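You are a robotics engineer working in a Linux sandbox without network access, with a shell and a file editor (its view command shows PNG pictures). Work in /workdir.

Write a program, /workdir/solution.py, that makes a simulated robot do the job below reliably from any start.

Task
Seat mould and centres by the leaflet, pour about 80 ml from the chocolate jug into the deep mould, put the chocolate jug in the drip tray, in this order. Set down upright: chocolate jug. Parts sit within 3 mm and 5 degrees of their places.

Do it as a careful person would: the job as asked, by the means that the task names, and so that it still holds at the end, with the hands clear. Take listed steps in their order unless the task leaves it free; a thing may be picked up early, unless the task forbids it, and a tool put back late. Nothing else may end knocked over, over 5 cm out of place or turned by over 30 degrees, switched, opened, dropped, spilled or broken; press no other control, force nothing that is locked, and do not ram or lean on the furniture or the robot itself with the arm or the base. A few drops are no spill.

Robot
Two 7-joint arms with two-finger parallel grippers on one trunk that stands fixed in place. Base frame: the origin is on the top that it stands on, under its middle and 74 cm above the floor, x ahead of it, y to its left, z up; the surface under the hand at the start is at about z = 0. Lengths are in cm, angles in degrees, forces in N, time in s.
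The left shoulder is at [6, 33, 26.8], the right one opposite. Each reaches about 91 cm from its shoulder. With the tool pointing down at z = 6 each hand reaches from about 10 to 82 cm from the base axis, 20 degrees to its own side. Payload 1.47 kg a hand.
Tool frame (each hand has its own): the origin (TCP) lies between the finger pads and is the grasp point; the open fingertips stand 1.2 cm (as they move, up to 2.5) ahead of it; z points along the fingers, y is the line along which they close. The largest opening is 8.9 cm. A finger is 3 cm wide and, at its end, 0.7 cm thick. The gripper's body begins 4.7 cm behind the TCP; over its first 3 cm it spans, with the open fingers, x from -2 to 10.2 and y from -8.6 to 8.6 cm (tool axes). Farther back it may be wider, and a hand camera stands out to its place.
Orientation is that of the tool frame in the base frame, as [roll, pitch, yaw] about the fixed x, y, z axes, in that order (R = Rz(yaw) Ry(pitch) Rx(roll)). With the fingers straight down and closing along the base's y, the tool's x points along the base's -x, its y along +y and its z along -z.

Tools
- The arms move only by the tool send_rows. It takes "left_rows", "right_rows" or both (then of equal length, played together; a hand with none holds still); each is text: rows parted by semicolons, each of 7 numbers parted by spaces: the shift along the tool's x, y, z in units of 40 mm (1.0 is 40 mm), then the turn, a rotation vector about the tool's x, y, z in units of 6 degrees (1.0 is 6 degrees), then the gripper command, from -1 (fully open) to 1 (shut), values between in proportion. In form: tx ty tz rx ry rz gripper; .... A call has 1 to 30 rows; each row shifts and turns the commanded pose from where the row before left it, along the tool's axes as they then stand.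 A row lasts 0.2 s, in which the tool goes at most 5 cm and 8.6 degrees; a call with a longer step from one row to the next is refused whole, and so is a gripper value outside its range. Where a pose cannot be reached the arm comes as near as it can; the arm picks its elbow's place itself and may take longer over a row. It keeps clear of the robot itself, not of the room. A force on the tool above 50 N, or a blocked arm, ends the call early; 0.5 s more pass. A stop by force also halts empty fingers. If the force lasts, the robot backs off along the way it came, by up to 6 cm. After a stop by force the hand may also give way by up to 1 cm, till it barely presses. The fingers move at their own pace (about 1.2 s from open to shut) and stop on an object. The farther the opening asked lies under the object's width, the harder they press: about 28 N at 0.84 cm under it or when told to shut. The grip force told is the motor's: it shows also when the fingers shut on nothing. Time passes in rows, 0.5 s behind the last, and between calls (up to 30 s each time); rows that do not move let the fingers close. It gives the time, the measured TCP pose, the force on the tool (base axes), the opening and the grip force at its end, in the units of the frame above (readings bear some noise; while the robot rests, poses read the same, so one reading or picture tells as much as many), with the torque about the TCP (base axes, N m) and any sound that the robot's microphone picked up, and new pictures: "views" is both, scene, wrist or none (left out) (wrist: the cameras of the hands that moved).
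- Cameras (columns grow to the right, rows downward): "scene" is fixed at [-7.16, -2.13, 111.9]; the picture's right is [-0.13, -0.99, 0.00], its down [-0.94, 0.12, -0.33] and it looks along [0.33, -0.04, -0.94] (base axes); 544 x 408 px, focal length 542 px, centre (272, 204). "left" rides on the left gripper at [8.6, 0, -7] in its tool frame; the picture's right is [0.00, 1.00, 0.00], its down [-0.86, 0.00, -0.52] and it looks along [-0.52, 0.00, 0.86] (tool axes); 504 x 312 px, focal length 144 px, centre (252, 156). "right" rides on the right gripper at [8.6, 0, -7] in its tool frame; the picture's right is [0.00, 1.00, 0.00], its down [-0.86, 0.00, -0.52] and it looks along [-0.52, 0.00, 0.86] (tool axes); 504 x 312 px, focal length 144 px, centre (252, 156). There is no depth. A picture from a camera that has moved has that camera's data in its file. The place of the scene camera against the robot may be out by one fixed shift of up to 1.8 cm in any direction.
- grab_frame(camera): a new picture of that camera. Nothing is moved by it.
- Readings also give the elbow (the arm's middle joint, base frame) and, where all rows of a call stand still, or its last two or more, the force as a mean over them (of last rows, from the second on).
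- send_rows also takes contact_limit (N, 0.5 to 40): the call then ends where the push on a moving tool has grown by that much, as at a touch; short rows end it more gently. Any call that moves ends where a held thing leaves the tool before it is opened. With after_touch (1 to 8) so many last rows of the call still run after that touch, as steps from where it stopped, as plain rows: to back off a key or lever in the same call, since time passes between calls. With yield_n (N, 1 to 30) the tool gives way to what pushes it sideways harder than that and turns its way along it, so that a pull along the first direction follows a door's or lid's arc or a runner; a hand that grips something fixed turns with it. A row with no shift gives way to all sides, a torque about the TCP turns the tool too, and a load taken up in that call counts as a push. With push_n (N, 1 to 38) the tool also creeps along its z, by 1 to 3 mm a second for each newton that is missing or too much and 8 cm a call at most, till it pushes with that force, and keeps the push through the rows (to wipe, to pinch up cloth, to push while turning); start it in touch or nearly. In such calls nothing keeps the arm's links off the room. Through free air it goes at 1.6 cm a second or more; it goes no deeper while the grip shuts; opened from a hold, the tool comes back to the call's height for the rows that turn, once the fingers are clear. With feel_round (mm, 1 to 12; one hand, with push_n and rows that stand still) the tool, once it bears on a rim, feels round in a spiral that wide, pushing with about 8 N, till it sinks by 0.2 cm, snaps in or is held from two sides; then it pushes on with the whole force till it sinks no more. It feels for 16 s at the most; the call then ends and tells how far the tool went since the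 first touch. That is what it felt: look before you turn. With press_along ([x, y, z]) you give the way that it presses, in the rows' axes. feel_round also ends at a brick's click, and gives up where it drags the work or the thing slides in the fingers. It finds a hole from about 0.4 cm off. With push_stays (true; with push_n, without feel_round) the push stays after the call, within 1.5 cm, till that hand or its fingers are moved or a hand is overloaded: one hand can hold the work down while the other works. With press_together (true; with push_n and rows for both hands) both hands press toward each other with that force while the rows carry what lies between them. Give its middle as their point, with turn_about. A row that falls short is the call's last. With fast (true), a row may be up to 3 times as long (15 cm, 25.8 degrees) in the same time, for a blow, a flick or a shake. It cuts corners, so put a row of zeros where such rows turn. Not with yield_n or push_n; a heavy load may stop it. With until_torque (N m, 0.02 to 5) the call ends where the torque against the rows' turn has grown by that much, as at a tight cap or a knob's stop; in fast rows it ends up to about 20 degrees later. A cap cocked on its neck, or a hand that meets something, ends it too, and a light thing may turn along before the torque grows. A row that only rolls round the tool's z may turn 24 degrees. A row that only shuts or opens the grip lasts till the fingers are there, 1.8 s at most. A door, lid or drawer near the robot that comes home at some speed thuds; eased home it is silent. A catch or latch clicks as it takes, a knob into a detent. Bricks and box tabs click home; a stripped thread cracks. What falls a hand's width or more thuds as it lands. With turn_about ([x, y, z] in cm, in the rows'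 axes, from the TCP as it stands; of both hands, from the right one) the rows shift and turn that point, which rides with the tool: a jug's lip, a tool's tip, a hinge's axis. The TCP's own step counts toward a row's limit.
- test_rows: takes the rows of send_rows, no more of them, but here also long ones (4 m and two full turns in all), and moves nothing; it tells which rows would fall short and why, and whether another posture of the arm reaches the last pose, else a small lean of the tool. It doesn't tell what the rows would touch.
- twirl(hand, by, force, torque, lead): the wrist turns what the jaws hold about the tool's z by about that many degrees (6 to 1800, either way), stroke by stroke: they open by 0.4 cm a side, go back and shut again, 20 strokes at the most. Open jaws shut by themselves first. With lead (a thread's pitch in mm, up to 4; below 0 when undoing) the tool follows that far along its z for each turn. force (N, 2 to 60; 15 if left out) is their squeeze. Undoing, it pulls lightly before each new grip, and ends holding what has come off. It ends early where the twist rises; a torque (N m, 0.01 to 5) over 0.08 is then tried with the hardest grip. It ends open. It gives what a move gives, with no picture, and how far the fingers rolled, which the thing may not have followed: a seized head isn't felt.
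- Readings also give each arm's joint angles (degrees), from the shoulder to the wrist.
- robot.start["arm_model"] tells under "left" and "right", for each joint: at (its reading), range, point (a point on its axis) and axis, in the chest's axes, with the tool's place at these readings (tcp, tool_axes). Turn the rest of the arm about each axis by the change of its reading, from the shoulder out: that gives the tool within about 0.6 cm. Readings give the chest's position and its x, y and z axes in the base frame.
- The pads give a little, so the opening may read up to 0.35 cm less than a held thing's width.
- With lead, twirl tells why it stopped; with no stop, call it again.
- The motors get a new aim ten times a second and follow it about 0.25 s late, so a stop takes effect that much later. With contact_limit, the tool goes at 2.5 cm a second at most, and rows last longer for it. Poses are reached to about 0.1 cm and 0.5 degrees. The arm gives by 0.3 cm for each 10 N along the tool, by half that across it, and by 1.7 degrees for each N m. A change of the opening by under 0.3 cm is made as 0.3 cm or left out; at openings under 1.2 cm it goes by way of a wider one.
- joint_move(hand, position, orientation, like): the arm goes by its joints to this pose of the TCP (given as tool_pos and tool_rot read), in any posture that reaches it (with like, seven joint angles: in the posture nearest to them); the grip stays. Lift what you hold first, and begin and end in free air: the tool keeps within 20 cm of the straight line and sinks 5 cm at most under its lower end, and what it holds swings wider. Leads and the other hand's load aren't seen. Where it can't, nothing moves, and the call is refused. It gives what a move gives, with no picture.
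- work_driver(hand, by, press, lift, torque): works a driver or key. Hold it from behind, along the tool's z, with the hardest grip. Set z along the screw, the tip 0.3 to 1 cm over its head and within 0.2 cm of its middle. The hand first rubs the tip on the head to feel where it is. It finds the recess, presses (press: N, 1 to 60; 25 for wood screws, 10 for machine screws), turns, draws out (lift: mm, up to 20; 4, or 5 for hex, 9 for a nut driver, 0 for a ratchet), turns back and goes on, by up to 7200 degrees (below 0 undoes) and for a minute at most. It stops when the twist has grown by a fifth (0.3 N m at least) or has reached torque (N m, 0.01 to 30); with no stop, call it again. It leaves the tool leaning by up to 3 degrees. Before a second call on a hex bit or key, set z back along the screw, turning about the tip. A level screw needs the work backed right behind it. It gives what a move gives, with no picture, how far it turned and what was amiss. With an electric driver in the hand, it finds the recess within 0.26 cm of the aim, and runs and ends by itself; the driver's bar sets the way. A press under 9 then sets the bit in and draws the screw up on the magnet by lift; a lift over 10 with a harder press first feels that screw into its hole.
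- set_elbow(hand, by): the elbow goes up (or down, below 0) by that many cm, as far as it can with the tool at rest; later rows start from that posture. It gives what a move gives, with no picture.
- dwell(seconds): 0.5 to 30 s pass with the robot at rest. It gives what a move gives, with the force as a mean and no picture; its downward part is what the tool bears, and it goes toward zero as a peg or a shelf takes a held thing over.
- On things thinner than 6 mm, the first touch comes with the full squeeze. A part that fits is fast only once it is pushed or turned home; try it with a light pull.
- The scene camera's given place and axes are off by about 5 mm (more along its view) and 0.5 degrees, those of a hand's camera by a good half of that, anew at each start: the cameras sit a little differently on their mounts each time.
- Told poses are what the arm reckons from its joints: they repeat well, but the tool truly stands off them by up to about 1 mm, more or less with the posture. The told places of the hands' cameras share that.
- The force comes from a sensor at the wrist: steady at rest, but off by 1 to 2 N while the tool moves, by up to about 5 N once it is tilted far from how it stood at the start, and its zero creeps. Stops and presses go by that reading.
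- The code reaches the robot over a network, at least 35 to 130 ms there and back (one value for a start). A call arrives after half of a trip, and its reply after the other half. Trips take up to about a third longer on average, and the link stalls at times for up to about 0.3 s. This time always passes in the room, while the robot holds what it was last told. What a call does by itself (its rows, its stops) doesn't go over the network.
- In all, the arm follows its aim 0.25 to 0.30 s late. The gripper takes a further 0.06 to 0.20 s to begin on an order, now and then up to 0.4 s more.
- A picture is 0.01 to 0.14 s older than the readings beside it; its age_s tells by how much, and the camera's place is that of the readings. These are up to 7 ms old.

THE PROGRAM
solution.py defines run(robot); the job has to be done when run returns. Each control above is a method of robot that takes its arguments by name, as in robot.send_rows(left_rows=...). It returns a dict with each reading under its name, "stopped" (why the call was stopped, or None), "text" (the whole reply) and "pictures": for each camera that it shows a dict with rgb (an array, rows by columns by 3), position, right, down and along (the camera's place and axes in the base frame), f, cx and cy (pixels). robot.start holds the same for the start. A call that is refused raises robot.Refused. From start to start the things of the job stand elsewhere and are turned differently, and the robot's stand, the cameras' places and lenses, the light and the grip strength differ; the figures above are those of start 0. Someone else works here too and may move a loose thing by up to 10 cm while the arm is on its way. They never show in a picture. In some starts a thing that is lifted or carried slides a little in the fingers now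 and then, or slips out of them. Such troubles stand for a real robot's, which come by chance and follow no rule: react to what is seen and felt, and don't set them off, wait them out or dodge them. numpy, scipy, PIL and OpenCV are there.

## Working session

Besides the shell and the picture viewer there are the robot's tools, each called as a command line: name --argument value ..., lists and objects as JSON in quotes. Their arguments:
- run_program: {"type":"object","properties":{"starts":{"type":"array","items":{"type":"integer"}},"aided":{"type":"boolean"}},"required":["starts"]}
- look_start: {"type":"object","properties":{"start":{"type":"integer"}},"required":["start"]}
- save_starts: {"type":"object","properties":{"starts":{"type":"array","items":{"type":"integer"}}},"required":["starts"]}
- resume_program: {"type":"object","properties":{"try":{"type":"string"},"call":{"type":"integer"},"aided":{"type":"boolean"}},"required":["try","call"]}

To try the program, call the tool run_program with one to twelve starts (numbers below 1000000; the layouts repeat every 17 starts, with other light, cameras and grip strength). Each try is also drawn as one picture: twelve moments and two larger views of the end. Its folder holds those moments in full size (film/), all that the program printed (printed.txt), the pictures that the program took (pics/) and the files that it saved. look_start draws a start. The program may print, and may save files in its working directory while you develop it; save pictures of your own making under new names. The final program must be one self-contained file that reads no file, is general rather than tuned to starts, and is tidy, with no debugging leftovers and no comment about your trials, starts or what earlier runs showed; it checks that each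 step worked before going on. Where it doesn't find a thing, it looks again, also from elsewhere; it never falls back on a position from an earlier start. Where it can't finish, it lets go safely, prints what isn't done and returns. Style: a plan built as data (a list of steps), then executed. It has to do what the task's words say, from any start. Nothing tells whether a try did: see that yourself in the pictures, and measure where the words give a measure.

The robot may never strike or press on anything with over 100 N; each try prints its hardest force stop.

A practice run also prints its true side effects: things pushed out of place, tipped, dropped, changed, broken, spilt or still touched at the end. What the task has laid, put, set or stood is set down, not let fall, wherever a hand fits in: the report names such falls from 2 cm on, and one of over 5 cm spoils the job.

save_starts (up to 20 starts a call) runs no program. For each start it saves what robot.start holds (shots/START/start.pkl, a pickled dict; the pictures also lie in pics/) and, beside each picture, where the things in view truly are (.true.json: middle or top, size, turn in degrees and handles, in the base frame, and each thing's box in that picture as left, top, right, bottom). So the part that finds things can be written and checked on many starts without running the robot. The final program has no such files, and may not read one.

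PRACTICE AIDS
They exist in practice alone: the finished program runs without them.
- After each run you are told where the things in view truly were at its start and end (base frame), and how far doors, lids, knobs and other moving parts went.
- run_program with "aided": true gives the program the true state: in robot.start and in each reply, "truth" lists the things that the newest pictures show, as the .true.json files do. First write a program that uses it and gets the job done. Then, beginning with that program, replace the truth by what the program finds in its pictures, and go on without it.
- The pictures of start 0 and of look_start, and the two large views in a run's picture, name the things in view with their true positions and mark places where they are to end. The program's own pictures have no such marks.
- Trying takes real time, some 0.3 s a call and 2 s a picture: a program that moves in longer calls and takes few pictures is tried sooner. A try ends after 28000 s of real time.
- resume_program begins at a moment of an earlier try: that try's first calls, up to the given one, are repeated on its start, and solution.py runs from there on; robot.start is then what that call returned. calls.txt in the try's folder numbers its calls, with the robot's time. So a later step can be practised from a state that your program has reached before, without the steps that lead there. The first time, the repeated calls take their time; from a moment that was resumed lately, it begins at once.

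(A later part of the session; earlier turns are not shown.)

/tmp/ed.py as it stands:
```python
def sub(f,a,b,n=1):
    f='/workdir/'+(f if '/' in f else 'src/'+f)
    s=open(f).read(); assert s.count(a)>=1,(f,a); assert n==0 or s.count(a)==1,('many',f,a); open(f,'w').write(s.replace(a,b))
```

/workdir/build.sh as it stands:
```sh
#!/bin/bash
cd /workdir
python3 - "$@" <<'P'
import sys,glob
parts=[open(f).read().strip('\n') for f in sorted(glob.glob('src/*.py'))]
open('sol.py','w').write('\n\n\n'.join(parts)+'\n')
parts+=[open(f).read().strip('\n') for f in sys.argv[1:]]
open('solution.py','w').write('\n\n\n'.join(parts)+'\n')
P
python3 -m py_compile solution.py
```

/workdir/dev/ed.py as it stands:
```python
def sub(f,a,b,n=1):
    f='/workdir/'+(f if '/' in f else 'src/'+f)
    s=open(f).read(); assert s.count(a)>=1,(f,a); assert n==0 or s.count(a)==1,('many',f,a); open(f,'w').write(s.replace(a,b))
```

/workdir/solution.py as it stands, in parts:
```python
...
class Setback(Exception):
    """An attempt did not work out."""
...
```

```bash
cd /workdir && cat src/90_plan.py src/64_jug.py
```

```text
# ---------------------------------------------------------------- the plan

AMOUNT = 80.0


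@dataclass(frozen=True)
class Step:
    text: str
    action: object
    arguments: tuple = ()
    attempts: int = 4


def clear_hands(bench):
    for arm in bench.arms:
        arm.withdraw()
        arm.go_home()


def preparation(bench):
    return [Step("find the things on the table", survey),
            *(Step(f"check the {arm.hand} camera", calibrate_camera, (arm,)) for arm in bench.arms),
            Step("read the leaflet", study_leaflet)]


def job(bench):
    return [Step("seat the mould on the carrier", seat_mould, attempts=6),
            *(Step(f"seat a {kind} centre in row {row + 1}, place {column + 1}", seat_centre, (kind, (row, column)), 12)
              for (row, column), kind in bench.recipe),
            Step("check that all centres are seated", check_centres),
            Step(f"pour {AMOUNT:.0f} ml into the mould", pour, (AMOUNT, 6.0), 10),
            Step("stand the jug in the drip tray", stand_jug_in_tray, attempts=10),
            Step("check the amount and top it up if need be", pour, (AMOUNT, 9.0), 6),
            Step("check that the jug is in the drip tray", stand_jug_in_tray, attempts=10)]


def carry_out(bench, step):
    """Tries a step, freeing the hands after each setback, and returns whether it worked."""
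    for _ in range(step.attempts):
        try:
            step.action(bench, *step.arguments)
            return True
        except (Setback, ValueError, LookupError) as setback:  # the last two where a picture gives nothing to go by
            print(f"{step.text}: {setback}")
            if isinstance(setback, Blocked):
                bench.rule_out_last_choice()
            recover(bench)
    return False


def execute(bench, plan):
    """Carries out steps in their order and returns those that are left undone."""
    return list(itertools.dropwhile(lambda step: carry_out(bench, step), plan))


def run(robot):
    bench = Bench(robot)
    undone = execute(bench, preparation(bench))
    undone = undone + job(bench) if undone else execute(bench, job(bench))
    undone += execute(bench, [Step("take the hands clear", clear_hands)])
    print("Not done: " + "; ".join(step.text for step in undone) if undone else "All done.")
# ---------------------------------------------------------------- the jug

GRIP_HEIGHT, JUG_HOVER = 6.5, 7.0
LIP = np.array([2.82 + SPOUT_LENGTH, 0.0, JUG.high])
MOST_TILT = 89.9
JUG_AREA = np.pi * JUG_BORE ** 2
CLINGING = 14.5  # what stays in a tilted jug beyond the level of its lip
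TRAY_LEEWAY = Prism(5.0, 3.0, -1.0, 1.0, 0.8)  # where on the tray's floor the jug's axis may stand
ANY_SLANT = tuple(itertools.product((0, 180, 30, -30, 150, 210), (0, 20, 35)))  # turn and pitch of grips
POURING_SLANTS = ((0, 25), (0, 35), (0, 45), (0, 55))
ROUNDABOUT = 20.0  # the cost of a way on which the jug would have to swing high


def kept_at(tilt):
    """How much chocolate stays in the jug at a tilt."""
    across = np.linspace(-JUG_BORE, JUG_BORE, 200)
    depths = np.maximum(JUG.high - JUG_FLOOR - (JUG_BORE - across) * np.tan(np.radians(tilt)), 0)
    return CLINGING + np.trapezoid(2 * depths * np.sqrt(JUG_BORE ** 2 - across ** 2), across)


def tilt_keeping(amount):
    return brentq(lambda tilt: kept_at(tilt) - amount, 1, MOST_TILT) if amount > kept_at(MOST_TILT) else MOST_TILT


def jug_grip(jug, turned, pitch):
    return Pose(jug.out(GRIP_HEIGHT * Z), jug.yaw + turned, pitch)


def pouring_poses(bench, hold, heading, tilts=(0, 10, 25, 40, 65, MOST_TILT)):
    """Poses that tilt the jug from beside the carrier, its lip coming over the middle as low as the centres allow."""
    carrier, spheres, poses = bench["carrier"].frame, hand_spheres(2 * JUG.corner), []
    aside = brentq(lambda by: flat_distance([CARRIER], -by * toward(heading - carrier.yaw)) - 4.5, 0, 30) - LIP[0]
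    for tilt in tilts:
        rot = turn(Z, heading) @ turn(Y, tilt)
        jug = Frame(carrier.pos - aside * ramp(tilt, 40, 10) * toward(heading) - rot @ LIP, rot)
        pose = holding_at(jug, hold)
        lowest = min(underside(bench["jug"], jug), (pose.frame.out(spheres[:, :3])[:, 2] - spheres[:, 3]).min())
        poses.append(pose.raised(CARRYING_HEIGHT - lowest))
    return poses


def cheapest_first(bench, arm, hold, ways):
    """Sorts the (cost, poses) that can be done, counting how far the wrist has to turn to get there."""
    twist = arm.twist(holding_at(bench["jug"].frame, hold))
    ways = ((cost + abs(arm.twist(poses[0]) - twist) / 200, poses) for cost, poses in ways if cost < np.inf)
    return sorted(ways, key=lambda way: way[0])


def tray_ways(bench, arm, hold):
    """The (cost, poses) of standing the jug in the tray."""
    tray, ways = bench["tray"].frame, []
    outward = arm.azimuth(tray.pos)
    for twist, short in itertools.product(range(-150, 151, 30), (0, 1.0, 1.8, 2.5, 3.2)):
        heading = outward + twist
        axis = tray.pos + 0.9 * toward(heading) - short * toward(outward)
        if TRAY_LEEWAY.distance(tray.into(axis)) < 0:
            pose = holding_at(Frame.level(at_height(axis, TRAY_FLOOR), heading), hold)
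            ways.append((arm.toil(pose, FULL_OPENING, (bench["jug"],), 0.5) + short / 2,
                         [pose.raised(JUG_CARRYING_HEIGHT - TRAY_FLOOR), pose]))
    return cheapest_first(bench, arm, hold, ways)


def pouring_ways(bench, arm, hold):
    """The (cost, poses) of tilting the jug, which had best begin above the bare table and go on to the tray."""
    jug, ways = bench["jug"], []
    later = min([4.0] + [cost for cost, _ in tray_ways(bench, arm, hold)])
    for twist in range(-120, 121, 20):
        poses = pouring_poses(bench, hold, arm.azimuth(bench["carrier"].frame.pos) + twist)
        below = at_height(poses[0].frame.out(hold.pos), 0.5)
        if (arm.room(frames_of(poses), 2 * JUG.corner, (jug,)) > 0.8 and bench.inland(below) > 4
                and arm.posture_for(poses[0], poses[1:]) is not None):
            crowding = ramp(bench.gaps(below, (TABLE, jug)), 4.5, 2.5)
            ways.append((arm.effort(poses[0], poses[-1]) + crowding + later, poses))
    return cheapest_first(bench, arm, hold, ways)


def plain_way(arm, grip, ways):
    """The cheapest of some (cost, poses) to which rows lead straight on from a grip, with the poses on the way."""
    for cost, poses in ways[:10]:
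        lifted = replace(grip, pos=at_height(grip.pos, poses[0].pos[2]))
        onward = [lifted, *paced(arm.sweep(lifted, poses[0]), STEADY), *poses[1:]]
        posture = arm.posture_for(grip.raised(JUG_HOVER), [grip, *onward])
        if posture is not None and arm.model.strain(posture) < MOST_EFFORT:
            return cost, onward
    return ROUNDABOUT + min((cost for cost, _ in ways), default=np.inf), []


def grip_jug(bench, arm, grip, turned, onward=()):
    """Grips the jug round its body, looking before and after, and lifts it."""
    jug = bench["jug"]
    arm.grip(FULL_OPENING)
    arm.go(grip.raised(JUG_HOVER), [grip, *onward])
    for _ in range(2):
        bench.check_place("jug", arm.look(), SHIFTS, 1.0)
        if arm.feel(jug_grip(jug.frame, turned, grip.pitch), 3.0, 0.5):
            raise Setback("a finger met something by the jug")
    arm.grip(0.0)
    arm.take(jug)
    check_grip(arm)
    arm.measure_jug()
    lift(arm)


def jug_grips(bench, slants):
    """Every (cost, arm, grip, turned) by which the jug can be gripped at one of some (turned, pitch)."""
    for arm, (turned, pitch) in itertools.product(bench.arms, slants):
        grip = jug_grip(bench["jug"].frame, turned, pitch)
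        toil = arm.toil(grip, FULL_OPENING, (), 0.3) + arm.effort(grip.raised(JUG_HOVER)) / 4
        if toil < np.inf:
            yield toil, arm, grip, turned


def turn_jug(bench):
    """Stands the jug on a free place with its handle toward the arm, if it can."""
    jug = bench["jug"]
    ways = list(jug_grips(bench, ANY_SLANT))
    for arm, grip, turned in filter(None, (bench.choose(ways) for _ in ways)):
        hold = grip.frame.inverse() @ jug.frame
        goals = resting_poses(bench, arm, jug, hold, grip.pitch, 7.5, turned + np.array([0, 30, -30]))
        if goals:
            grip_jug(bench, arm, grip, turned)
            set_down(arm, handiest(bench, arm, goals))
            return


def take_jug(bench, slants, ways):
    """Picks the jug up so that it has a plain way on, of ways(bench, arm, hold); turns it first if there is none."""
    for dearest in (ROUNDABOUT, np.inf, np.inf):
        bench.locate("jug", 16)
        options = []
        for toil, arm, grip, turned in jug_grips(bench, slants):
            cost, onward = plain_way(arm, grip, ways(bench, arm, grip.frame.inverse() @ bench["jug"].frame))
            options.append((toil + cost + abs(grip.pitch - 45) / 30, arm, grip, turned, onward))
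        option = bench.choose(option for option in options if option[0] < dearest)
        if option:
            grip_jug(bench, *option)
            return option[0]
        turn_jug(bench)
    raise Setback("there is no fit grip on the jug")


def carry_jug(arm, ways):
    """Brings the jug to the first pose of one of some (cost, poses), for choice by a low way; returns those poses."""
    low_ways = (way for ceiling in (12, 16) for way in ways[:12] if arm.row_way(way[1][0], way[1][1:], ceiling))
    for _, poses in itertools.islice(itertools.chain(low_ways, ways), 8):
        with suppress(Blocked):
            arm.go(poses[0], poses[1:])
            return poses
    raise Setback("there is no way on for the jug")


def contents(view, jug):
    """How much chocolate a view shows in a jug that is upright at about a frame; nan if it shows none."""
    found = slid_jug(view, jug)
    level = chocolate_level(view, found.frame) if found.support > LEAST_SUPPORT["jug"] else None
    return np.nan if level is None else JUG_AREA * (level - JUG_FLOOR)


def gauge(bench):
    """How much chocolate is in the standing jug, from two looks into it that agree."""
    bench.locate("jug", 16)
    jug, amounts = bench["jug"].frame, []
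    for distance, pitch in ((11, 10), (10.5, 2), (12, 18), (14, 10)):
        amount = contents(bench.observe(jug.out(JUG.high * Z), distance, pitch=pitch), jug)
        for other in amounts:
            if abs(amount - other) < 8:
                return (amount + other) / 2
        amounts.append(amount)
    raise Setback("the level in the jug cannot be made out")


def tip_jug(bench, arm, onset, tilt):
    """Tilts the jug, slowly from where it is about to run, lets it run dry and drip off, and rights it."""
    bench.check_place("carrier", arm.look())
    rising, running = (pouring_poses(bench, arm.hold, arm.held.frame.yaw, np.linspace(a, b, 12))
                       for a, b in ((0, onset), (onset, tilt)))
    arm.line(rising[0], GENTLE)
    try:
        arm.escort(as_path(rising))
        arm.follow(as_path(running), SLOW)
        bench.dwell(12.0)
        arm.follow(as_path(running[::-1]), GENTLE)
        bench.dwell(2.0)
        arm.escort(as_path(rising[::-1]))
    except Setback:
        arm.rise(max(CARRYING_HEIGHT + 1 - underside(arm.held, arm.held.frame), 0), GENTLE)
        arm.line(rising[0].raised(max(CARRYING_HEIGHT - underside(arm.held, rising[0].frame @ arm.hold), 0)), GENTLE)
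        raise


def pour(bench, amount, leeway):
    """Tilts the jug just so far that the rest stays in, unless all but some leeway of the amount has run out."""
    fill = gauge(bench)
    if bench.first_fill is None and fill < amount:
        raise Setback("the jug seems to hold too little")
    bench.first_fill = bench.first_fill or fill
    rest, untouched = max(bench.first_fill - amount, CLINGING), fill > bench.first_fill - 8
    if fill < rest + leeway:
        print(f"About {bench.first_fill - fill:.0f} of {bench.first_fill:.0f} ml are poured.")
        return
    if untouched and bench.mould_in_doubt:
        refind_mould(bench)
    bench.locate("carrier", 26)
    bench.locate("tray", 20)
    arm = take_jug(bench, POURING_SLANTS, pouring_ways)
    carry_jug(arm, pouring_ways(bench, arm, arm.hold))
    if untouched:
        check_mould(bench, arm.look())
    tip_jug(bench, arm, tilt_keeping(bench.first_fill) - 8, tilt_keeping(rest))
    bench.dwell(3.0)
    if not contents(arm.look().past_fingers(), arm.held.frame) < rest + 28:
        raise Setback("too little seems to have run out of the jug")


def jug_is_in_tray(bench):
    jug, tray = bench["jug"], bench["tray"]
    return (bench.measure(tray, [bench.locate("jug", 16)])
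            and TRAY_LEEWAY.distance(tray.frame.into(at_height(jug.frame.pos, 0))) < 0.5)


def stand_jug_in_tray(bench):
    arm = next((arm for arm in bench.arms if arm.held), None)
    if arm and plain_way(arm, arm.pose, tray_ways(bench, arm, arm.hold))[0] > ROUNDABOUT:
        put_back(bench, arm)
    if not (arm and arm.held):
        if jug_is_in_tray(bench):
            return
        bench.locate("tray", 20)
        arm = take_jug(bench, ANY_SLANT + POURING_SLANTS, tray_ways)
    set_down(arm, carry_jug(arm, tray_ways(bench, arm, arm.hold))[-1])
    if not jug_is_in_tray(bench):
        raise Setback("the jug does not stand in the tray")
```

```bash
cd /workdir && grep -n "contents\|gauge\|SETBACK\|STEP pour\|STEP stand\|STEP check" runs/049_start5007/log.txt | tail -30; echo; grep -n "seat_miss" runs/049_*/log.txt | awk '{print $4}' | sort -n | tail -8; echo; sed -n '/^ 3[34][0-9]\./,/^ 50[0-9]\./p' runs/049_start5010/log.txt | cut -c1-190 | head -90
```

```text
19:  20.1 STEP check the left camera (call 17)
27:  37.5 STEP check the right camera (call 24)
292: 312.1 SETBACK the biscuit centre is no longer where it was
296: 314.5 SETBACK the biscuit centre is not to be seen where it was
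518: 529.1 STEP check that all centres are seated (call 351)
555: 542.5 STEP pour 80 ml into the mould (call 359)
557: 546.9   #361 look 97 observe<locate<gauge
562: 548.6   #363 look 98 observe<gauge<g
563: 548.6     contents 96.63234896273335
567: 553.4   #367 look 99 observe<gauge<g
568: 553.4     contents 96.63234896273335
569: 553.4     gauge 96.63234896273335
676: 666.5     contents nan
677: 666.5 SETBACK too little seems to have run out of the jug
691: 681.9   #449 look 135 observe<locate<gauge
696: 683.5   #451 look 136 observe<gauge<g
697: 683.5     contents 20.880356811042883
699: 684.7   #453 look 137 observe<gauge<g
700: 684.7     contents 19.90917742448275
701: 684.7     gauge 20.394767117762818
702: 684.7 STEP stand the jug in the drip tray (call 453)
790: 767.0 STEP check the amount and top it up if need be (call 507)
792: 768.6   #509 look 163 observe<locate<gauge
797: 770.6   #511 look 164 observe<gauge<g
798: 770.6     contents 20.880356811042883
800: 772.0   #513 look 165 observe<gauge<g
801: 772.0     contents 18.937998037922615
802: 772.0     gauge 19.90917742448275
803: 772.0 STEP check that the jug is in the drip tray (call 513)

41.86
44.90
45.75
45.89
48.76
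49.93
55.04
59.86

 345.1   #202 joint l [15.88 40.64 23.  ] h-150 p36 q[50, -86, -55, 146, -24, 125, -113] o1.98 g0.5 F[0.2, 0.6, -0.3]   
 349.3   #203 joint l [29.54 58.4  23.04] h73 p36 q[-42, -47, 2, 166, -32, 34, 56] o1.98 g0.9 F[-0.6, 0.7, -0.7]   
 349.3   REFUSED joint_move was refused: it found no way there; nothing moved left [-17.0, 4.0, 2.0, 167.0, 71.0, -32.0, -15.0] [29.5 58.4  7.5]
 349.3   REFUSED joint_move was refused: it found no way there; nothing moved left [-17.0, 4.0, 2.0, 167.0, 71.0, -32.0, -15.0] [29.5 58.4  7.5]
 349.3 SETBACK the left arm finds no clear way to [30. 58.  8.]
 355.7   #206 send_ l [15.94 40.68 23.  ] h-149 p36 q o1.98 g1.1 F[0.1, 0.3, -0.7]   play<follow<<lambda>
 358.1   #207 send_ l [15.87 40.64  7.53] h-150 p36 q o1.98 g1.3 F[0.0, 0.2, -0.1]   play<follow<<lambda>
 362.4   #208 send_ l [15.99 40.71  3.28] h-150 p36 q o1.98 g1.1 F[0.2, -0.1, 0.6]   play<feel<lower
 363.4   #209 send_ l [15.99 40.7   3.27] h-150 p36 q o3.34 g0.1 F[0.0, 0.5, 0.2]   grip<let_go<set_down
 365.0   #210 send_ l [16.03 40.74  6.22] h-150 p36 q o3.34 g0.0 F[0.0, 0.4, -0.3]   play<follow<line
 369.3   #211 joint l [48.06 32.97 37.05] h-0 p10 q[6, -19, -5, 115, -2, 74, 2] o3.34 g0.1 F[0.2, 0.3, -0.5]   
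 371.4   #212 joint r [35.    0.63 14.97] h83 p18 q[48, -6, -1, 143, 20, 31, -52] o2.7 g0.0 F[-0.5, 0.3, -0.2]   
 373.5   #213 joint r [21.85 34.31  7.38] h144 p25 q[60, 50, 16, 75, 16, 50, -84] o2.7 g0.0 F[-0.8, 0.2, -0.4]   
 373.5   #214 look 53 observe<study<_studyw
 373.5     fit standing centre [53] s1.00/48 [14.47 39.88  1.  ] y0.0 t0.0 moved[-0.14  0.08  0.  ] true [14.4 39.8  1. ] y143.0 t0 d[0.07 0.08]
 373.5     studied marshmallow [14.47 39.88  1.  ] tilt 0 axis 0 true [14.4 39.8  1. ] y143.0 t0 d[0.07 0.08] 13
 377.9   #215 joint r [34.94  0.56 14.95] h83 p18 q[45, -6, 2, 143, 20, 31, -53] o2.7 g0.1 F[-0.4, 0.3, -0.3]   
 379.8   #216 joint r [ 48.02 -33.17  37.07] h0 p10 q[-2, -19, 1, 116, 1, 73, -1] o2.7 g0.1 F[-0.1, -0.2, -0.5]   
 383.0   #217 joint l [16.07 40.27 37.02] h-165 p36 q[64, -72, -42, 124, -8, 137, -116] o3.34 g0.2 F[0.0, 0.3, -0.1]   
 384.7   #218 joint l [16.09 40.31  7.3 ] h-165 p36 q[48, -78, -81, 160, -52, 108, -135] o3.34 g0.1 F[-0.4, 0.4, 0.1]   
 384.7   #219 look 54 pick_centre<restage<seat_centre
 384.7     fit standing centre [54] s1.00/24 [14.5  39.74  1.  ] y0.0 t0.0 moved[ 0.03 -0.15  0.  ] true [14.4 39.8  1. ] y143.0 t0 d[ 0.1  -0.06]
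 388.9   #220 send_ l [16.16 40.16  3.27] h-165 p36 q o3.34 g0.0 F[-0.1, 0.4, -0.2]   play<feel<pick_centre
 388.9   #221 look 55 see_centre_in_hand<pick_centre<restage
 388.9     fit standing centre [55] s1.00/24 [14.51 39.75  1.  ] y0.0 t0.0 moved[0.   0.01 0.  ] true [14.4 39.8  1. ] y143.0 t0 d[ 0.11 -0.05]
 390.2   #222 send_ l [16.16 40.16  3.28] h-165 p36 q o2.01 g1.0 F[0.0, 0.5, -0.1]   grip<pinch<g
 391.3   #223 dwell l [16.16 40.16  3.28] h-165 p36 q o2.01 g1.1 F[0.2, 0.4, 0.0]   
 391.3     pinch marshmallow 1.97 1.1
 393.2   #224 send_ l [16.11 40.17  7.46] h-165 p36 q o2.01 g1.0 F[-0.1, 0.2, -0.4]   play<follow<line
 426.9   #225 joint l [28.47 59.32  7.5 ] h23 p36 q[-65, 4, -16, 167, -71, -33, 16] o2.01 g0.9 F[0.1, 0.6, -0.8]   
 431.2   #226 send_ l [28.45 59.32  3.32] h23 p36 q o2.01 g0.9 F[0.2, 0.8, 0.4]   play<feel<lower
 432.4   #227 send_ l [28.43 59.31  3.21] h23 p36 q o3.38 g0.0 F[0.2, 0.6, -0.5]   grip<let_go<set_down
 434.6   #228 send_ l [28.44 59.33  9.28] h23 p36 q o3.38 g0.0 F[0.1, 0.8, -0.9]   play<follow<line
 436.7   #229 joint l [23.62 56.57  9.68] h28 p10 q[-30, -31, -33, 170, -22, 31, -13] o3.38 g0.0 F[0.1, 0.3, -0.6]   
 436.7   #230 look 56 observe<study<_studyw
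 436.7     fit standing centre [56] s1.00/24 [30.14 60.12  1.  ] y0.0 t0.0 moved[ 0.   -0.01  0.  ] true [30.1 60.   1. ] y-28.0 t0 d[0.04 0.12]
 436.7     studied marshmallow [30.14 60.12  1.  ] tilt 0 axis 0 true [30.1 60.   1. ] y-28.0 t0 d[0.04 0.12] 13
 436.7     seat_miss 49.93 [ 11.38 -48.61  -0.9 ]
 439.7   #231 joint l [30.19 60.14  7.89] h-14 p-0 q[-46, -4, -2, 150, -1, 34, -61] o3.38 g0.1 F[0.3, 0.0, -0.8]   
 439.7   #232 look 57 pick_centre<deliver<seat_centre
 439.7     fit standing centre [57] s0.98/49 [30.16 60.08  1.  ] y0.0 t0.0 moved[ 0.01 -0.05  0.  ] true [30.1 60.   1. ] y-28.0 t0 d[0.06 0.08]
 444.1   #233 send_ l [30.15 60.08  3.84] h-14 p0 q o3.38 g0.0 F[0.5, -0.1, -0.8]   play<feel<pick_centre
 444.1   #234 look 58 see_centre_in_hand<pick_centre<deliver
 444.1     fit standing centre [58] s0.89/49 [30.13 60.08  1.  ] y0.0 t0.0 moved[-0.02 -0.    0.  ] true [30.1 60.   1. ] y-28.0 t0 d[0.03 0.08]
 445.4   #235 send_ l [30.15 60.08  3.84] h-14 p0 q o2.05 g0.8 F[0.3, 0.2, -0.9]   grip<pinch<g
 446.5   #236 dwell l [30.15 60.08  3.84] h-14 p0 q o2.05 g0.3 F[0.5, -0.2, -0.7]   
 447.6   #237 dwell l [30.15 60.08  3.84] h-14 p0 q o2.05 g1.2 F[0.2, -0.2, -0.7]   
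 447.6     pinch marshmallow 1.97 1.2
 449.6   #238 send_ l [30.16 60.07  8.  ] h-14 p0 q o2.05 g0.0 F[0.5, 0.0, -0.8]   play<follow<line
 450.7   #239 dwell l [30.15 60.06  7.98] h-14 p0 q o2.05 g0.4 F[0.3, -0.4, -0.9]   
 451.8   #240 dwell l [30.16 60.07  7.98] h-14 p0 q o2.05 g0.5 F[0.4, -0.3, -0.9]   
 452.8   #241 dwell l [30.16 60.07  7.98] h-14 p0 q o2.05 g0.2 F[0.4, 0.0, -1.2]   
 458.8   #242 send_ l [42.58 11.77  7.87] h-88 p-0 q o2.05 g0.1 F[0.3, 0.1, -0.7]   play<follow<<lambda>
 459.9   #243 dwell l [42.57 11.81  7.87] h-88 p-0 q o2.05 g0.9 F[0.2, 0.0, -0.8]   
 460.9   #244 dwell l [42.57 11.81  7.87] h-88 p-0 q o2.05 g0.7 F[0.3, 0.1, -0.7]   
 460.9   #245 look 59 see_centre_in_hand<deliver<seat_centre
 460.9     fit standing centre [59] s0.77/15 [42.66 11.87  5.03] y-74.9 t0.4 moved[0.1  0.05 0.  ] true [42.6 11.9  5. ] y-103.0 t0 d[ 0.06 -0.03]
 460.9     fit mould [59] s0.82/202 [35.77  7.83  0.55] y-178.4 t0.0 moved[-0.08 -0.21  0.  ] true [35.7  7.9  1.5] y2.0 t0 d[ 0.07 -0.07]
 464.2   #246 send_ l [42.64 11.56  5.15] h-89 p0 q o2.05 g0.6 F[0.4, -0.1, -0.6]   play<feel<deliver
 465.2   #247 send_ l [42.55 11.66  5.05] h-88 p0 q o2.05 g0.4 F[0.5, 0.1, -0.9]   play<follow<line
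 466.2   #248 send_ l [42.58 11.58  5.16] h-88 p-1 q o2.05 g0.9 F[0.6, 0.1, -0.4]   play<follow<line
 467.9   #249 send_ l [42.6  11.6   4.68] h-88 p0 q o2.05 g0.5 F[0.4, 0.1, -0.7]   play<feel<lower
 469.1   #250 send_ l [42.6  11.59  4.67] h-88 p0 q o2.74 g0.0 F[0.2, 0.0, -0.7]   grip<let_go<deliver
 470.9   #251 send_ l [42.6  11.66  8.67] h-88 p0 q o2.74 g0.0 F[0.3, 0.2, -0.5]   play<follow<line
 470.9   #252 look 60 deliver<seat_centre<carry_out
 470.9     fit mould [60] s0.80/204 [35.76  7.83  0.55] y-178.4 t0.0 moved[-0.01  0.01  0.  ] true [35.7  7.9  1.5] y2.0 t0 d[ 0.06 -0.07]
 470.9     fit standing centre [60] s0.96/32 [42.65 11.65  1.9 ] y0.0 t0.0 moved[0.06 0.06 0.  ] true [42.6 11.7  1.9] y-103.0 t0 d[ 0.05 -0.05]
 470.9     seat_miss 0.10 [-0.1  -0.02 -0.  ]
 470.9 STEP seat a biscuit centre in row 1, place 1 (call 252)
 472.8   #253 joint l [35.31 30.09 10.45] h-30 p10 q[-11, -30, 18, 169, 25, 33, -45] o2.74 g0.0 F[0.3, 0.2, -0.8]   
 472.8   #254 look 61 observe<study<_studyw
 472.8 SETBACK the biscuit centre is not to be seen where it was
 474.4   #255 joint l [36.07 31.69 10.4 ] h-2 p10 q[-14, -30, 20, 169, 20, 31, -14] o2.74 g0.0 F[0.5, 0.2, -0.6]   
 474.4   #256 look 62 observe<study<_studyw
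 474.4     fit standing centre [62] s0.98/24 [43.27 31.18  1.8 ] y0.0 t0.0 moved[0.01 0.01 0.  ] true [43.1 31.1  1.8] y-109.0 t0 d[0.17 0.08]
 474.4     studied biscuit [43.27 31.18  1.8 ] tilt 0 axis 0 true [43.1 31.1  1.8] y-109.0 t0 d[0.17 0.08] 12
 476.5   #257 send_ l [36.06 31.68 10.4 ] h-3 p10 q o3.38 g0.1 F[0.5, 0.1, -1.0]   grip<pick_centre<deliver
 478.2   #258 joint l [43.22 31.17  8.62] h-58 p-0 q[2, -4, 1, 148, 0, 36, -56] o3.38 g0.0 F[0.1, 0.2, -0.8]   
 478.2   #259 look 63 pick_centre<deliver<seat_centre
 478.2     fit standing centre [63] s0.87/49 [43.28 31.08  1.8 ] y0.0 t0.0 moved[ 0.01 -0.09  0.  ] true [43.1 31.1  1.8] y-109.0 t0 d[ 0.18 -0.02]
 482.4   #260 send_ l [43.32 31.09  4.68] h-58 p-0 q o3.38 g0.1 F[0.1, 0.2, -0.8]   play<feel<pick_centre
 482.4   #261 look 64 see_centre_in_hand<pick_centre<deliver
 482.4     fit standing centre [64] s0.87/48 [43.22 31.12  1.8 ] y0.0 t0.0 moved[-0.05  0.04  0.  ] true [43.1 31.1  1.8] y-109.0 t0 d[0.12 0.02]
 483.8   #262 send_ l [43.31 31.1   4.68] h-58 p0 q o2.05 g1.9 F[0.0, -0.1, -0.8]   grip<pinch<g
 484.9   #263 dwell l [43.31 31.1   4.68] h-58 p0 q o2.05 g1.6 F[-0.1, 0.0, -0.8]   
 484.9     pinch biscuit 1.92 1.6
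 486.5   #264 send_ l [43.32 31.06  8.1 ] h-58 p0 q o2.05 g1.8 F[0.0, 0.0, -1.1]   play<follow<line
 490.2   #265 send_ l [42.71  4.36  7.99] h-88 p-0 q o2.05 g1.0 F[0.2, 0.1, -0.8]   play<follow<<lambda>
 490.2   #266 look 65 see_centre_in_hand<deliver<seat_centre
 490.2     fit standing centre [65] s0.90/16 [42.77  4.49  5.11] y-30.0 t0.8 moved[0.07 0.1  0.  ] true [42.7  4.5  5.1] y-139.0 t1 d[ 0.07 -0.01]
```

```bash
cd /workdir && ls runs/049_start5003 runs/049_start5003/film; tail -30 runs/049_start5003/log.txt | cut -c1-200; cat dev/rp.py
```

```text
runs/049_start5003:
S.pkl
calls.txt
film
film.png
log.txt
pics
printed.txt
solution.py
start.pkl

runs/049_start5003/film:
00_0s.png
01_28s.png
02_65s.png
03_95s.png
04_138s.png
05_174s.png
06_244s.png
07_305s.png
08_420s.png
09_521s.png
10_679s.png
11_732s.png
 717.5   #450 send_ r [88.57 -7.47  6.88] h17 p45 q o8.88 g0.1 F[0.5, 0.2, -0.6]   grip<let_go<set_down
 720.1   #451 send_ r [88.56 -7.55 14.86] h17 p45 q o8.88 g0.1 F[0.3, 0.2, -0.6]   play<follow<line
 721.6   #452 joint r [ 79.94 -10.04  13.25] h17 p25 q[18, 51, -2, 66, 2, 38, -1] o8.88 g0.0 F[0.2, 0.0, -0.7]   
 721.6   #453 look 134 observe<locate<jug_is_in_tray
 721.6     fit jug [134] s0.78/160 [88.61 -7.47  0.42] y15.7 t0.0 moved[-0.31  0.02  0.  ] true [87.  -7.9  4.7] y-164.0 t0 d[1.61 0.43]
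 721.6     fit jug [134] s0.77/160 [88.62 -7.47  0.4 ] y15.7 t0.0 moved[0. 0. 0.] true [87.  -7.9  4.7] y-164.0 t0 d[1.62 0.43]
 721.6     oriented [88.62 -7.47  0.4 ] 16 true [87.  -7.9  4.7] y-164.0 t0 d[1.62 0.43]
 721.6     fit tray [134] s1.00/63 [87.62 -7.84  0.  ] y16.6 t0.0 moved[ 0.04 -0.03  0.  ] true [87.8 -7.9  0.4] y17.0 tNone d[-0.18  0.06]
 721.6 STEP check the amount and top it up if need be (call 453)
 723.6   #454 joint r [ 80.06 -10.1   13.25] h17 p25 q[18, 51, -2, 66, 2, 38, -1] o8.88 g0.1 F[0.2, -0.1, -0.6]   
 723.6   #455 look 135 observe<locate<gauge
 723.6     fit jug [135] s0.77/160 [88.62 -7.44  0.4 ] y15.9 t0.0 moved[-0.4  -0.37  0.  ] true [87.  -7.9  4.7] y-164.0 t0 d[1.62 0.46]
 723.6     fit jug [135] s0.77/160 [88.62 -7.44  0.4 ] y15.9 t0.0 moved[0. 0. 0.] true [87.  -7.9  4.7] y-164.0 t0 d[1.62 0.46]
 723.6     oriented [88.62 -7.44  0.4 ] 16 true [87.  -7.9  4.7] y-164.0 t0 d[1.62 0.46]
 725.4   #456 joint r [81.28 -9.74  9.66] h17 p25 q[18, 58, -2, 60, 2, 37, -1] o8.88 g0.0 F[0.0, -0.1, -0.8]   
 725.4   #457 look 136 observe<gauge<g
 725.4     contents 20.880356811042883
 727.2   #458 joint r [81.51 -9.69 10.07] h17 p17 q[18, 70, -2, 34, 2, 59, 0] o8.88 g0.1 F[0.2, -0.2, -0.7]   
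 727.2   #459 look 137 observe<gauge<g
 727.2     contents 21.851536197603018
 727.2     gauge 21.36594650432295
 727.2 STEP check that the jug is in the drip tray (call 459)
 729.0   #460 joint r [ 80.04 -10.04  13.35] h17 p25 q[18, 51, -2, 66, 2, 38, -1] o8.88 g0.1 F[0.3, -0.2, -0.5]   
 729.0   #461 look 138 observe<locate<jug_is_in_tray
 729.0     fit jug [138] s0.77/160 [88.6 -7.4  0.4] y15.3 t0.0 moved[-0.42 -0.37  0.  ] true [87.  -7.9  4.7] y-164.0 t0 d[1.6 0.5]
 729.0     fit jug [138] s0.77/160 [88.6 -7.4  0.4] y15.3 t0.0 moved[0. 0. 0.] true [87.  -7.9  4.7] y-164.0 t0 d[1.6 0.5]
 729.0     oriented [88.6 -7.4  0.4] 15 true [87.  -7.9  4.7] y-164.0 t0 d[1.6 0.5]
 729.0     fit tray [138] s1.00/64 [87.62 -7.77  0.  ] y16.7 t0.0 moved[0.   0.07 0.  ] true [87.8 -7.9  0.4] y17.0 tNone d[-0.18  0.13]
 729.0 STEP take the hands clear (call 461)
 732.0   #462 joint r [ 47.91 -33.03  37.05] h0 p10 q[0, -20, 0, 116, 0, 73, 0] o8.88 g0.0 F[0.2, -0.3, -0.2]   
"""replay helpers for S.pkl written by dev/log.py"""
import pickle,sys,glob,os
from sol import *
np.set_printoptions(suppress=True,precision=2,linewidth=200)
def load(run): return pickle.load(open(glob.glob(f'/workdir/runs/{run}*/S.pkl')[0],'rb'))
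def view(s,cam=None):
    v=View.__new__(View); v.told=Frame(*s['told']); v.focal=s['focal']; v.middle=s['middle']; v.tool=Frame(*s['tool']); v.opening=s['opening']; v.rgb=s['rgb']; v.images={}
    if cam is None: cam=Camera(); cam.error=s['error']; cam.table=s['table']
    v.camera=cam; return v
def true(s,name,pos=None):
    c=[t for t in s['truth'] or [] if name in t['name']]
    return c[0] if pos is None else min(c,key=lambda t:apart(t.get('centre',t.get('top')),pos))
class Fake:
    class Refused(Exception): pass
    def __init__(s,n=0): s.start=pickle.load(open(f'/workdir/shots/{n}/start.pkl','rb'))
def bench_at(s,n=0):
    b=Bench(Fake(n))
    for name,pos,rot in s['things']: b.things.append(Thing(name,Frame(pos,rot),PARTS.get(name,(MOULD_REST,) if name=='rest' else (CENTRE,))))
    return b
def bgr(s): return np.ascontiguousarray(s['rgb'][:,:,::-1])
def sheet(ims,cols,f='/tmp/m.png'):
    ims=list(ims); ims+=[np.zeros_like(ims[0])]*(-len(ims)%cols)
    cv2.imwrite(f,np.vstack([np.hstack(ims[i:i+cols]) for i in range(0,len(ims),cols)]))
def label(im,t,k=1):
    im=cv2.resize(im,None,fx=k,fy=k,interpolation=cv2.INTER_CUBIC) if k!=1 else im.copy(); cv2.putText(im,str(t),(4,16),0,0.5,(0,255,255),1); return im
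def crop(s,p,r=40,k=3,t=''):
    u,v=view(s).project(np.array(p,float)).round().astype(int); im=cv2.copyMakeBorder(bgr(s),300,300,300,300,0); u=np.clip(u,-200,700);v=np.clip(v,-200,500)
    return label(im[v+300-r:v+300+r,u+300-r:u+300+r],t,k)
class Sim:
    """kinematic stand-in for the robot: prints what is asked"""
    class Refused(Exception): pass
    def __init__(s,run):
        s.start=pickle.load(open(glob.glob(f'/workdir/runs/{run}*/start.pkl')[0],'rb')); s.quiet=False
    def put(s,arm,q):
        f=arm.model.tools(np.array(q,float)[None])[0]; h=arm.hand
        r={f'{h}_tool_pos':f.pos,f'{h}_tool_rot':Rotation.from_matrix(f.rot).as_euler('xyz',degrees=True),f'{h}_joint angles':np.array(q,float),'stopped':None}
        s.b.readings.update(r); return r
    def joint_move(s,hand,position,orientation,like):
        a=s.b.arms[hand=='right']; p=Pose.of(a.model.tools(np.array(like)[None])[0])
        if not s.quiet: print(' joint',hand,np.round(like).astype(int),p.pos,f'h{p.heading:.0f} p{p.pitch:.0f} stray {a.stray(a.posture,np.array(like)):.1f}')
        return s.put(a,like)
    def send_rows(s,left_rows=None,right_rows=None,**k):
        a=s.b.arms[left_rows is None]; f=a.frame; fs=[]
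        for r in (left_rows or right_rows).split(';'):
            v=np.array(r.split(),float); f=f.nudged(np.r_[v[:3]*4,v[3:6]*6]); fs.append(f)
        q=a.model.track(a.posture,fs)[-1]; p=Pose.of(f)
        if not s.quiet: print(' rows',a.hand,len(fs),q.round().astype(int),p.pos,f'h{p.heading:.0f} p{p.pitch:.0f}')
        return s.put(a,q)
    def dwell(s,seconds): return {}
def world(run,i):
    """bench as it stood at view i of a run, the other arm at home"""
    s=load(run)[i]; r=Sim(run); b=r.b=Bench(r)
    for name,pos,rot in s['things']: b.things.append(Thing(name,Frame(pos,rot),PARTS.get(name,(MOULD_REST,) if name=='rest' else (CENTRE,))))
    b.fixtures+=[Thing('wall',Frame(*w),(WALL,)) for w in s['walls']]
    b.table=Thing('table',Frame(*s['top'][:2]),(Prism(*s['top'][2:],-1.,0.),))
    for a in b.arms:
        if a.hand==s['hand']: r.put(a,s['q']); b.active=a; a.asked=s['opening']
        else: r.put(a,a.easiest(a.home)[0])
    return b,b.active,s
```

```bash
cd /workdir && ./py - <<'E'
from ed import sub
sub('64_jug.py','raise Setback("too little seems to have run out of the jug")','raise Setback("the picture does not show that enough has run out of the jug")')
E
./build.sh && wc -l solution.py && grep -n -i "truth\|_log\|pickle\|open(\|trial\|start [0-9]\|debug" solution.py | head; grep -c "" solution.py; awk 'length>120' solution.py | head; sed -n 1,120p solution.py
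```

```text
2415 solution.py
2415
"""Makes a batch of chocolates with a two-armed robot.

The mould and the centres are seated as the leaflet shows, chocolate is poured
over them, and the jug is stood in the drip tray. Everything is found with the
hand cameras. Lengths are in cm, angles in degrees, forces in N, volumes in ml.
"""

import itertools
from collections import Counter
from contextlib import suppress
from copy import copy
from dataclasses import dataclass, replace
from functools import cached_property

import cv2
import numpy as np
from scipy.ndimage import map_coordinates
from scipy.optimize import brentq, least_squares
from scipy.spatial.transform import Rotation


class Setback(Exception):
    """An attempt did not work out."""


class Blocked(Setback):
    """An arm cannot make a move."""


# ---------------------------------------------------------------- geometry

X, Y, Z = np.eye(3)


def turn(axis, angle):
    """Rotation matrices about unit axes; both arguments may be batches."""
    axis = np.asarray(axis, float)
    angle = np.radians(np.asarray(angle, float))[..., None, None]
    cross = np.cross(np.eye(3), axis[..., None, :])
    return np.eye(3) + np.sin(angle) * cross + (1 - np.cos(angle)) * (cross @ cross)


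def spin(vector):
    """The rotation matrix of a rotation vector."""
    return Rotation.from_rotvec(vector, degrees=True).as_matrix()


def length(v):
    return np.linalg.norm(v, axis=-1)


def unit(v):
    return np.asarray(v, float) / np.maximum(length(v), 1e-9)[..., None]


def dot(a, b):
    return (a * b).sum(-1)


def wrap(angle, period=360.0):
    return (angle + period / 2) % period - period / 2


def toward(heading):
    """The level unit vector (or vectors) of a heading."""
    angle = np.radians(heading)
    return np.stack([np.cos(angle), np.sin(angle), 0 * angle], -1)


def bearing(v):
    return float(np.degrees(np.arctan2(v[1], v[0])))


def at_height(point, z):
    return np.array([point[0], point[1], z], float)


def apart(a, b):
    """The level distance between two points."""
    return float(np.hypot(a[0] - b[0], a[1] - b[1]))


def angle_about(axis, a, b):
    """The turn about an axis that brings a nearest to b."""
    return np.degrees(np.arctan2(dot(axis, np.cross(a, b)), dot(a, b) - dot(axis, a) * dot(axis, b)))


def turns_giving(axis, a, b, value):
    """Both turns of a about an axis after which a . b equals value; nan where there is none."""
    fixed = dot(axis, a) * dot(axis, b)
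    size = np.hypot(dot(axis, np.cross(a, b)), dot(a, b) - fixed)
    with np.errstate(invalid="ignore", divide="ignore"):
        spread = np.degrees(np.arccos((value - fixed) / size))
    middle = angle_about(axis, a, b)
    return np.stack([middle + spread, middle - spread])


@dataclass(frozen=True, eq=False)
class Frame:
    """A rigid placement: an origin and axes (the columns of rot)."""

    pos: np.ndarray
    rot: np.ndarray

    @staticmethod
    def level(pos, yaw):
        return Frame(np.asarray(pos, float), turn(Z, yaw))

    @property
    def yaw(self):
        return bearing(self.rot[:, 0])

    @property
    def tilt(self):
        return float(np.degrees(np.arccos(np.clip(self.rot[2, 2], -1, 1))))

    def out(self, points):
        return np.asarray(points, float) @ self.rot.T + self.pos

    def into(self, points):
```

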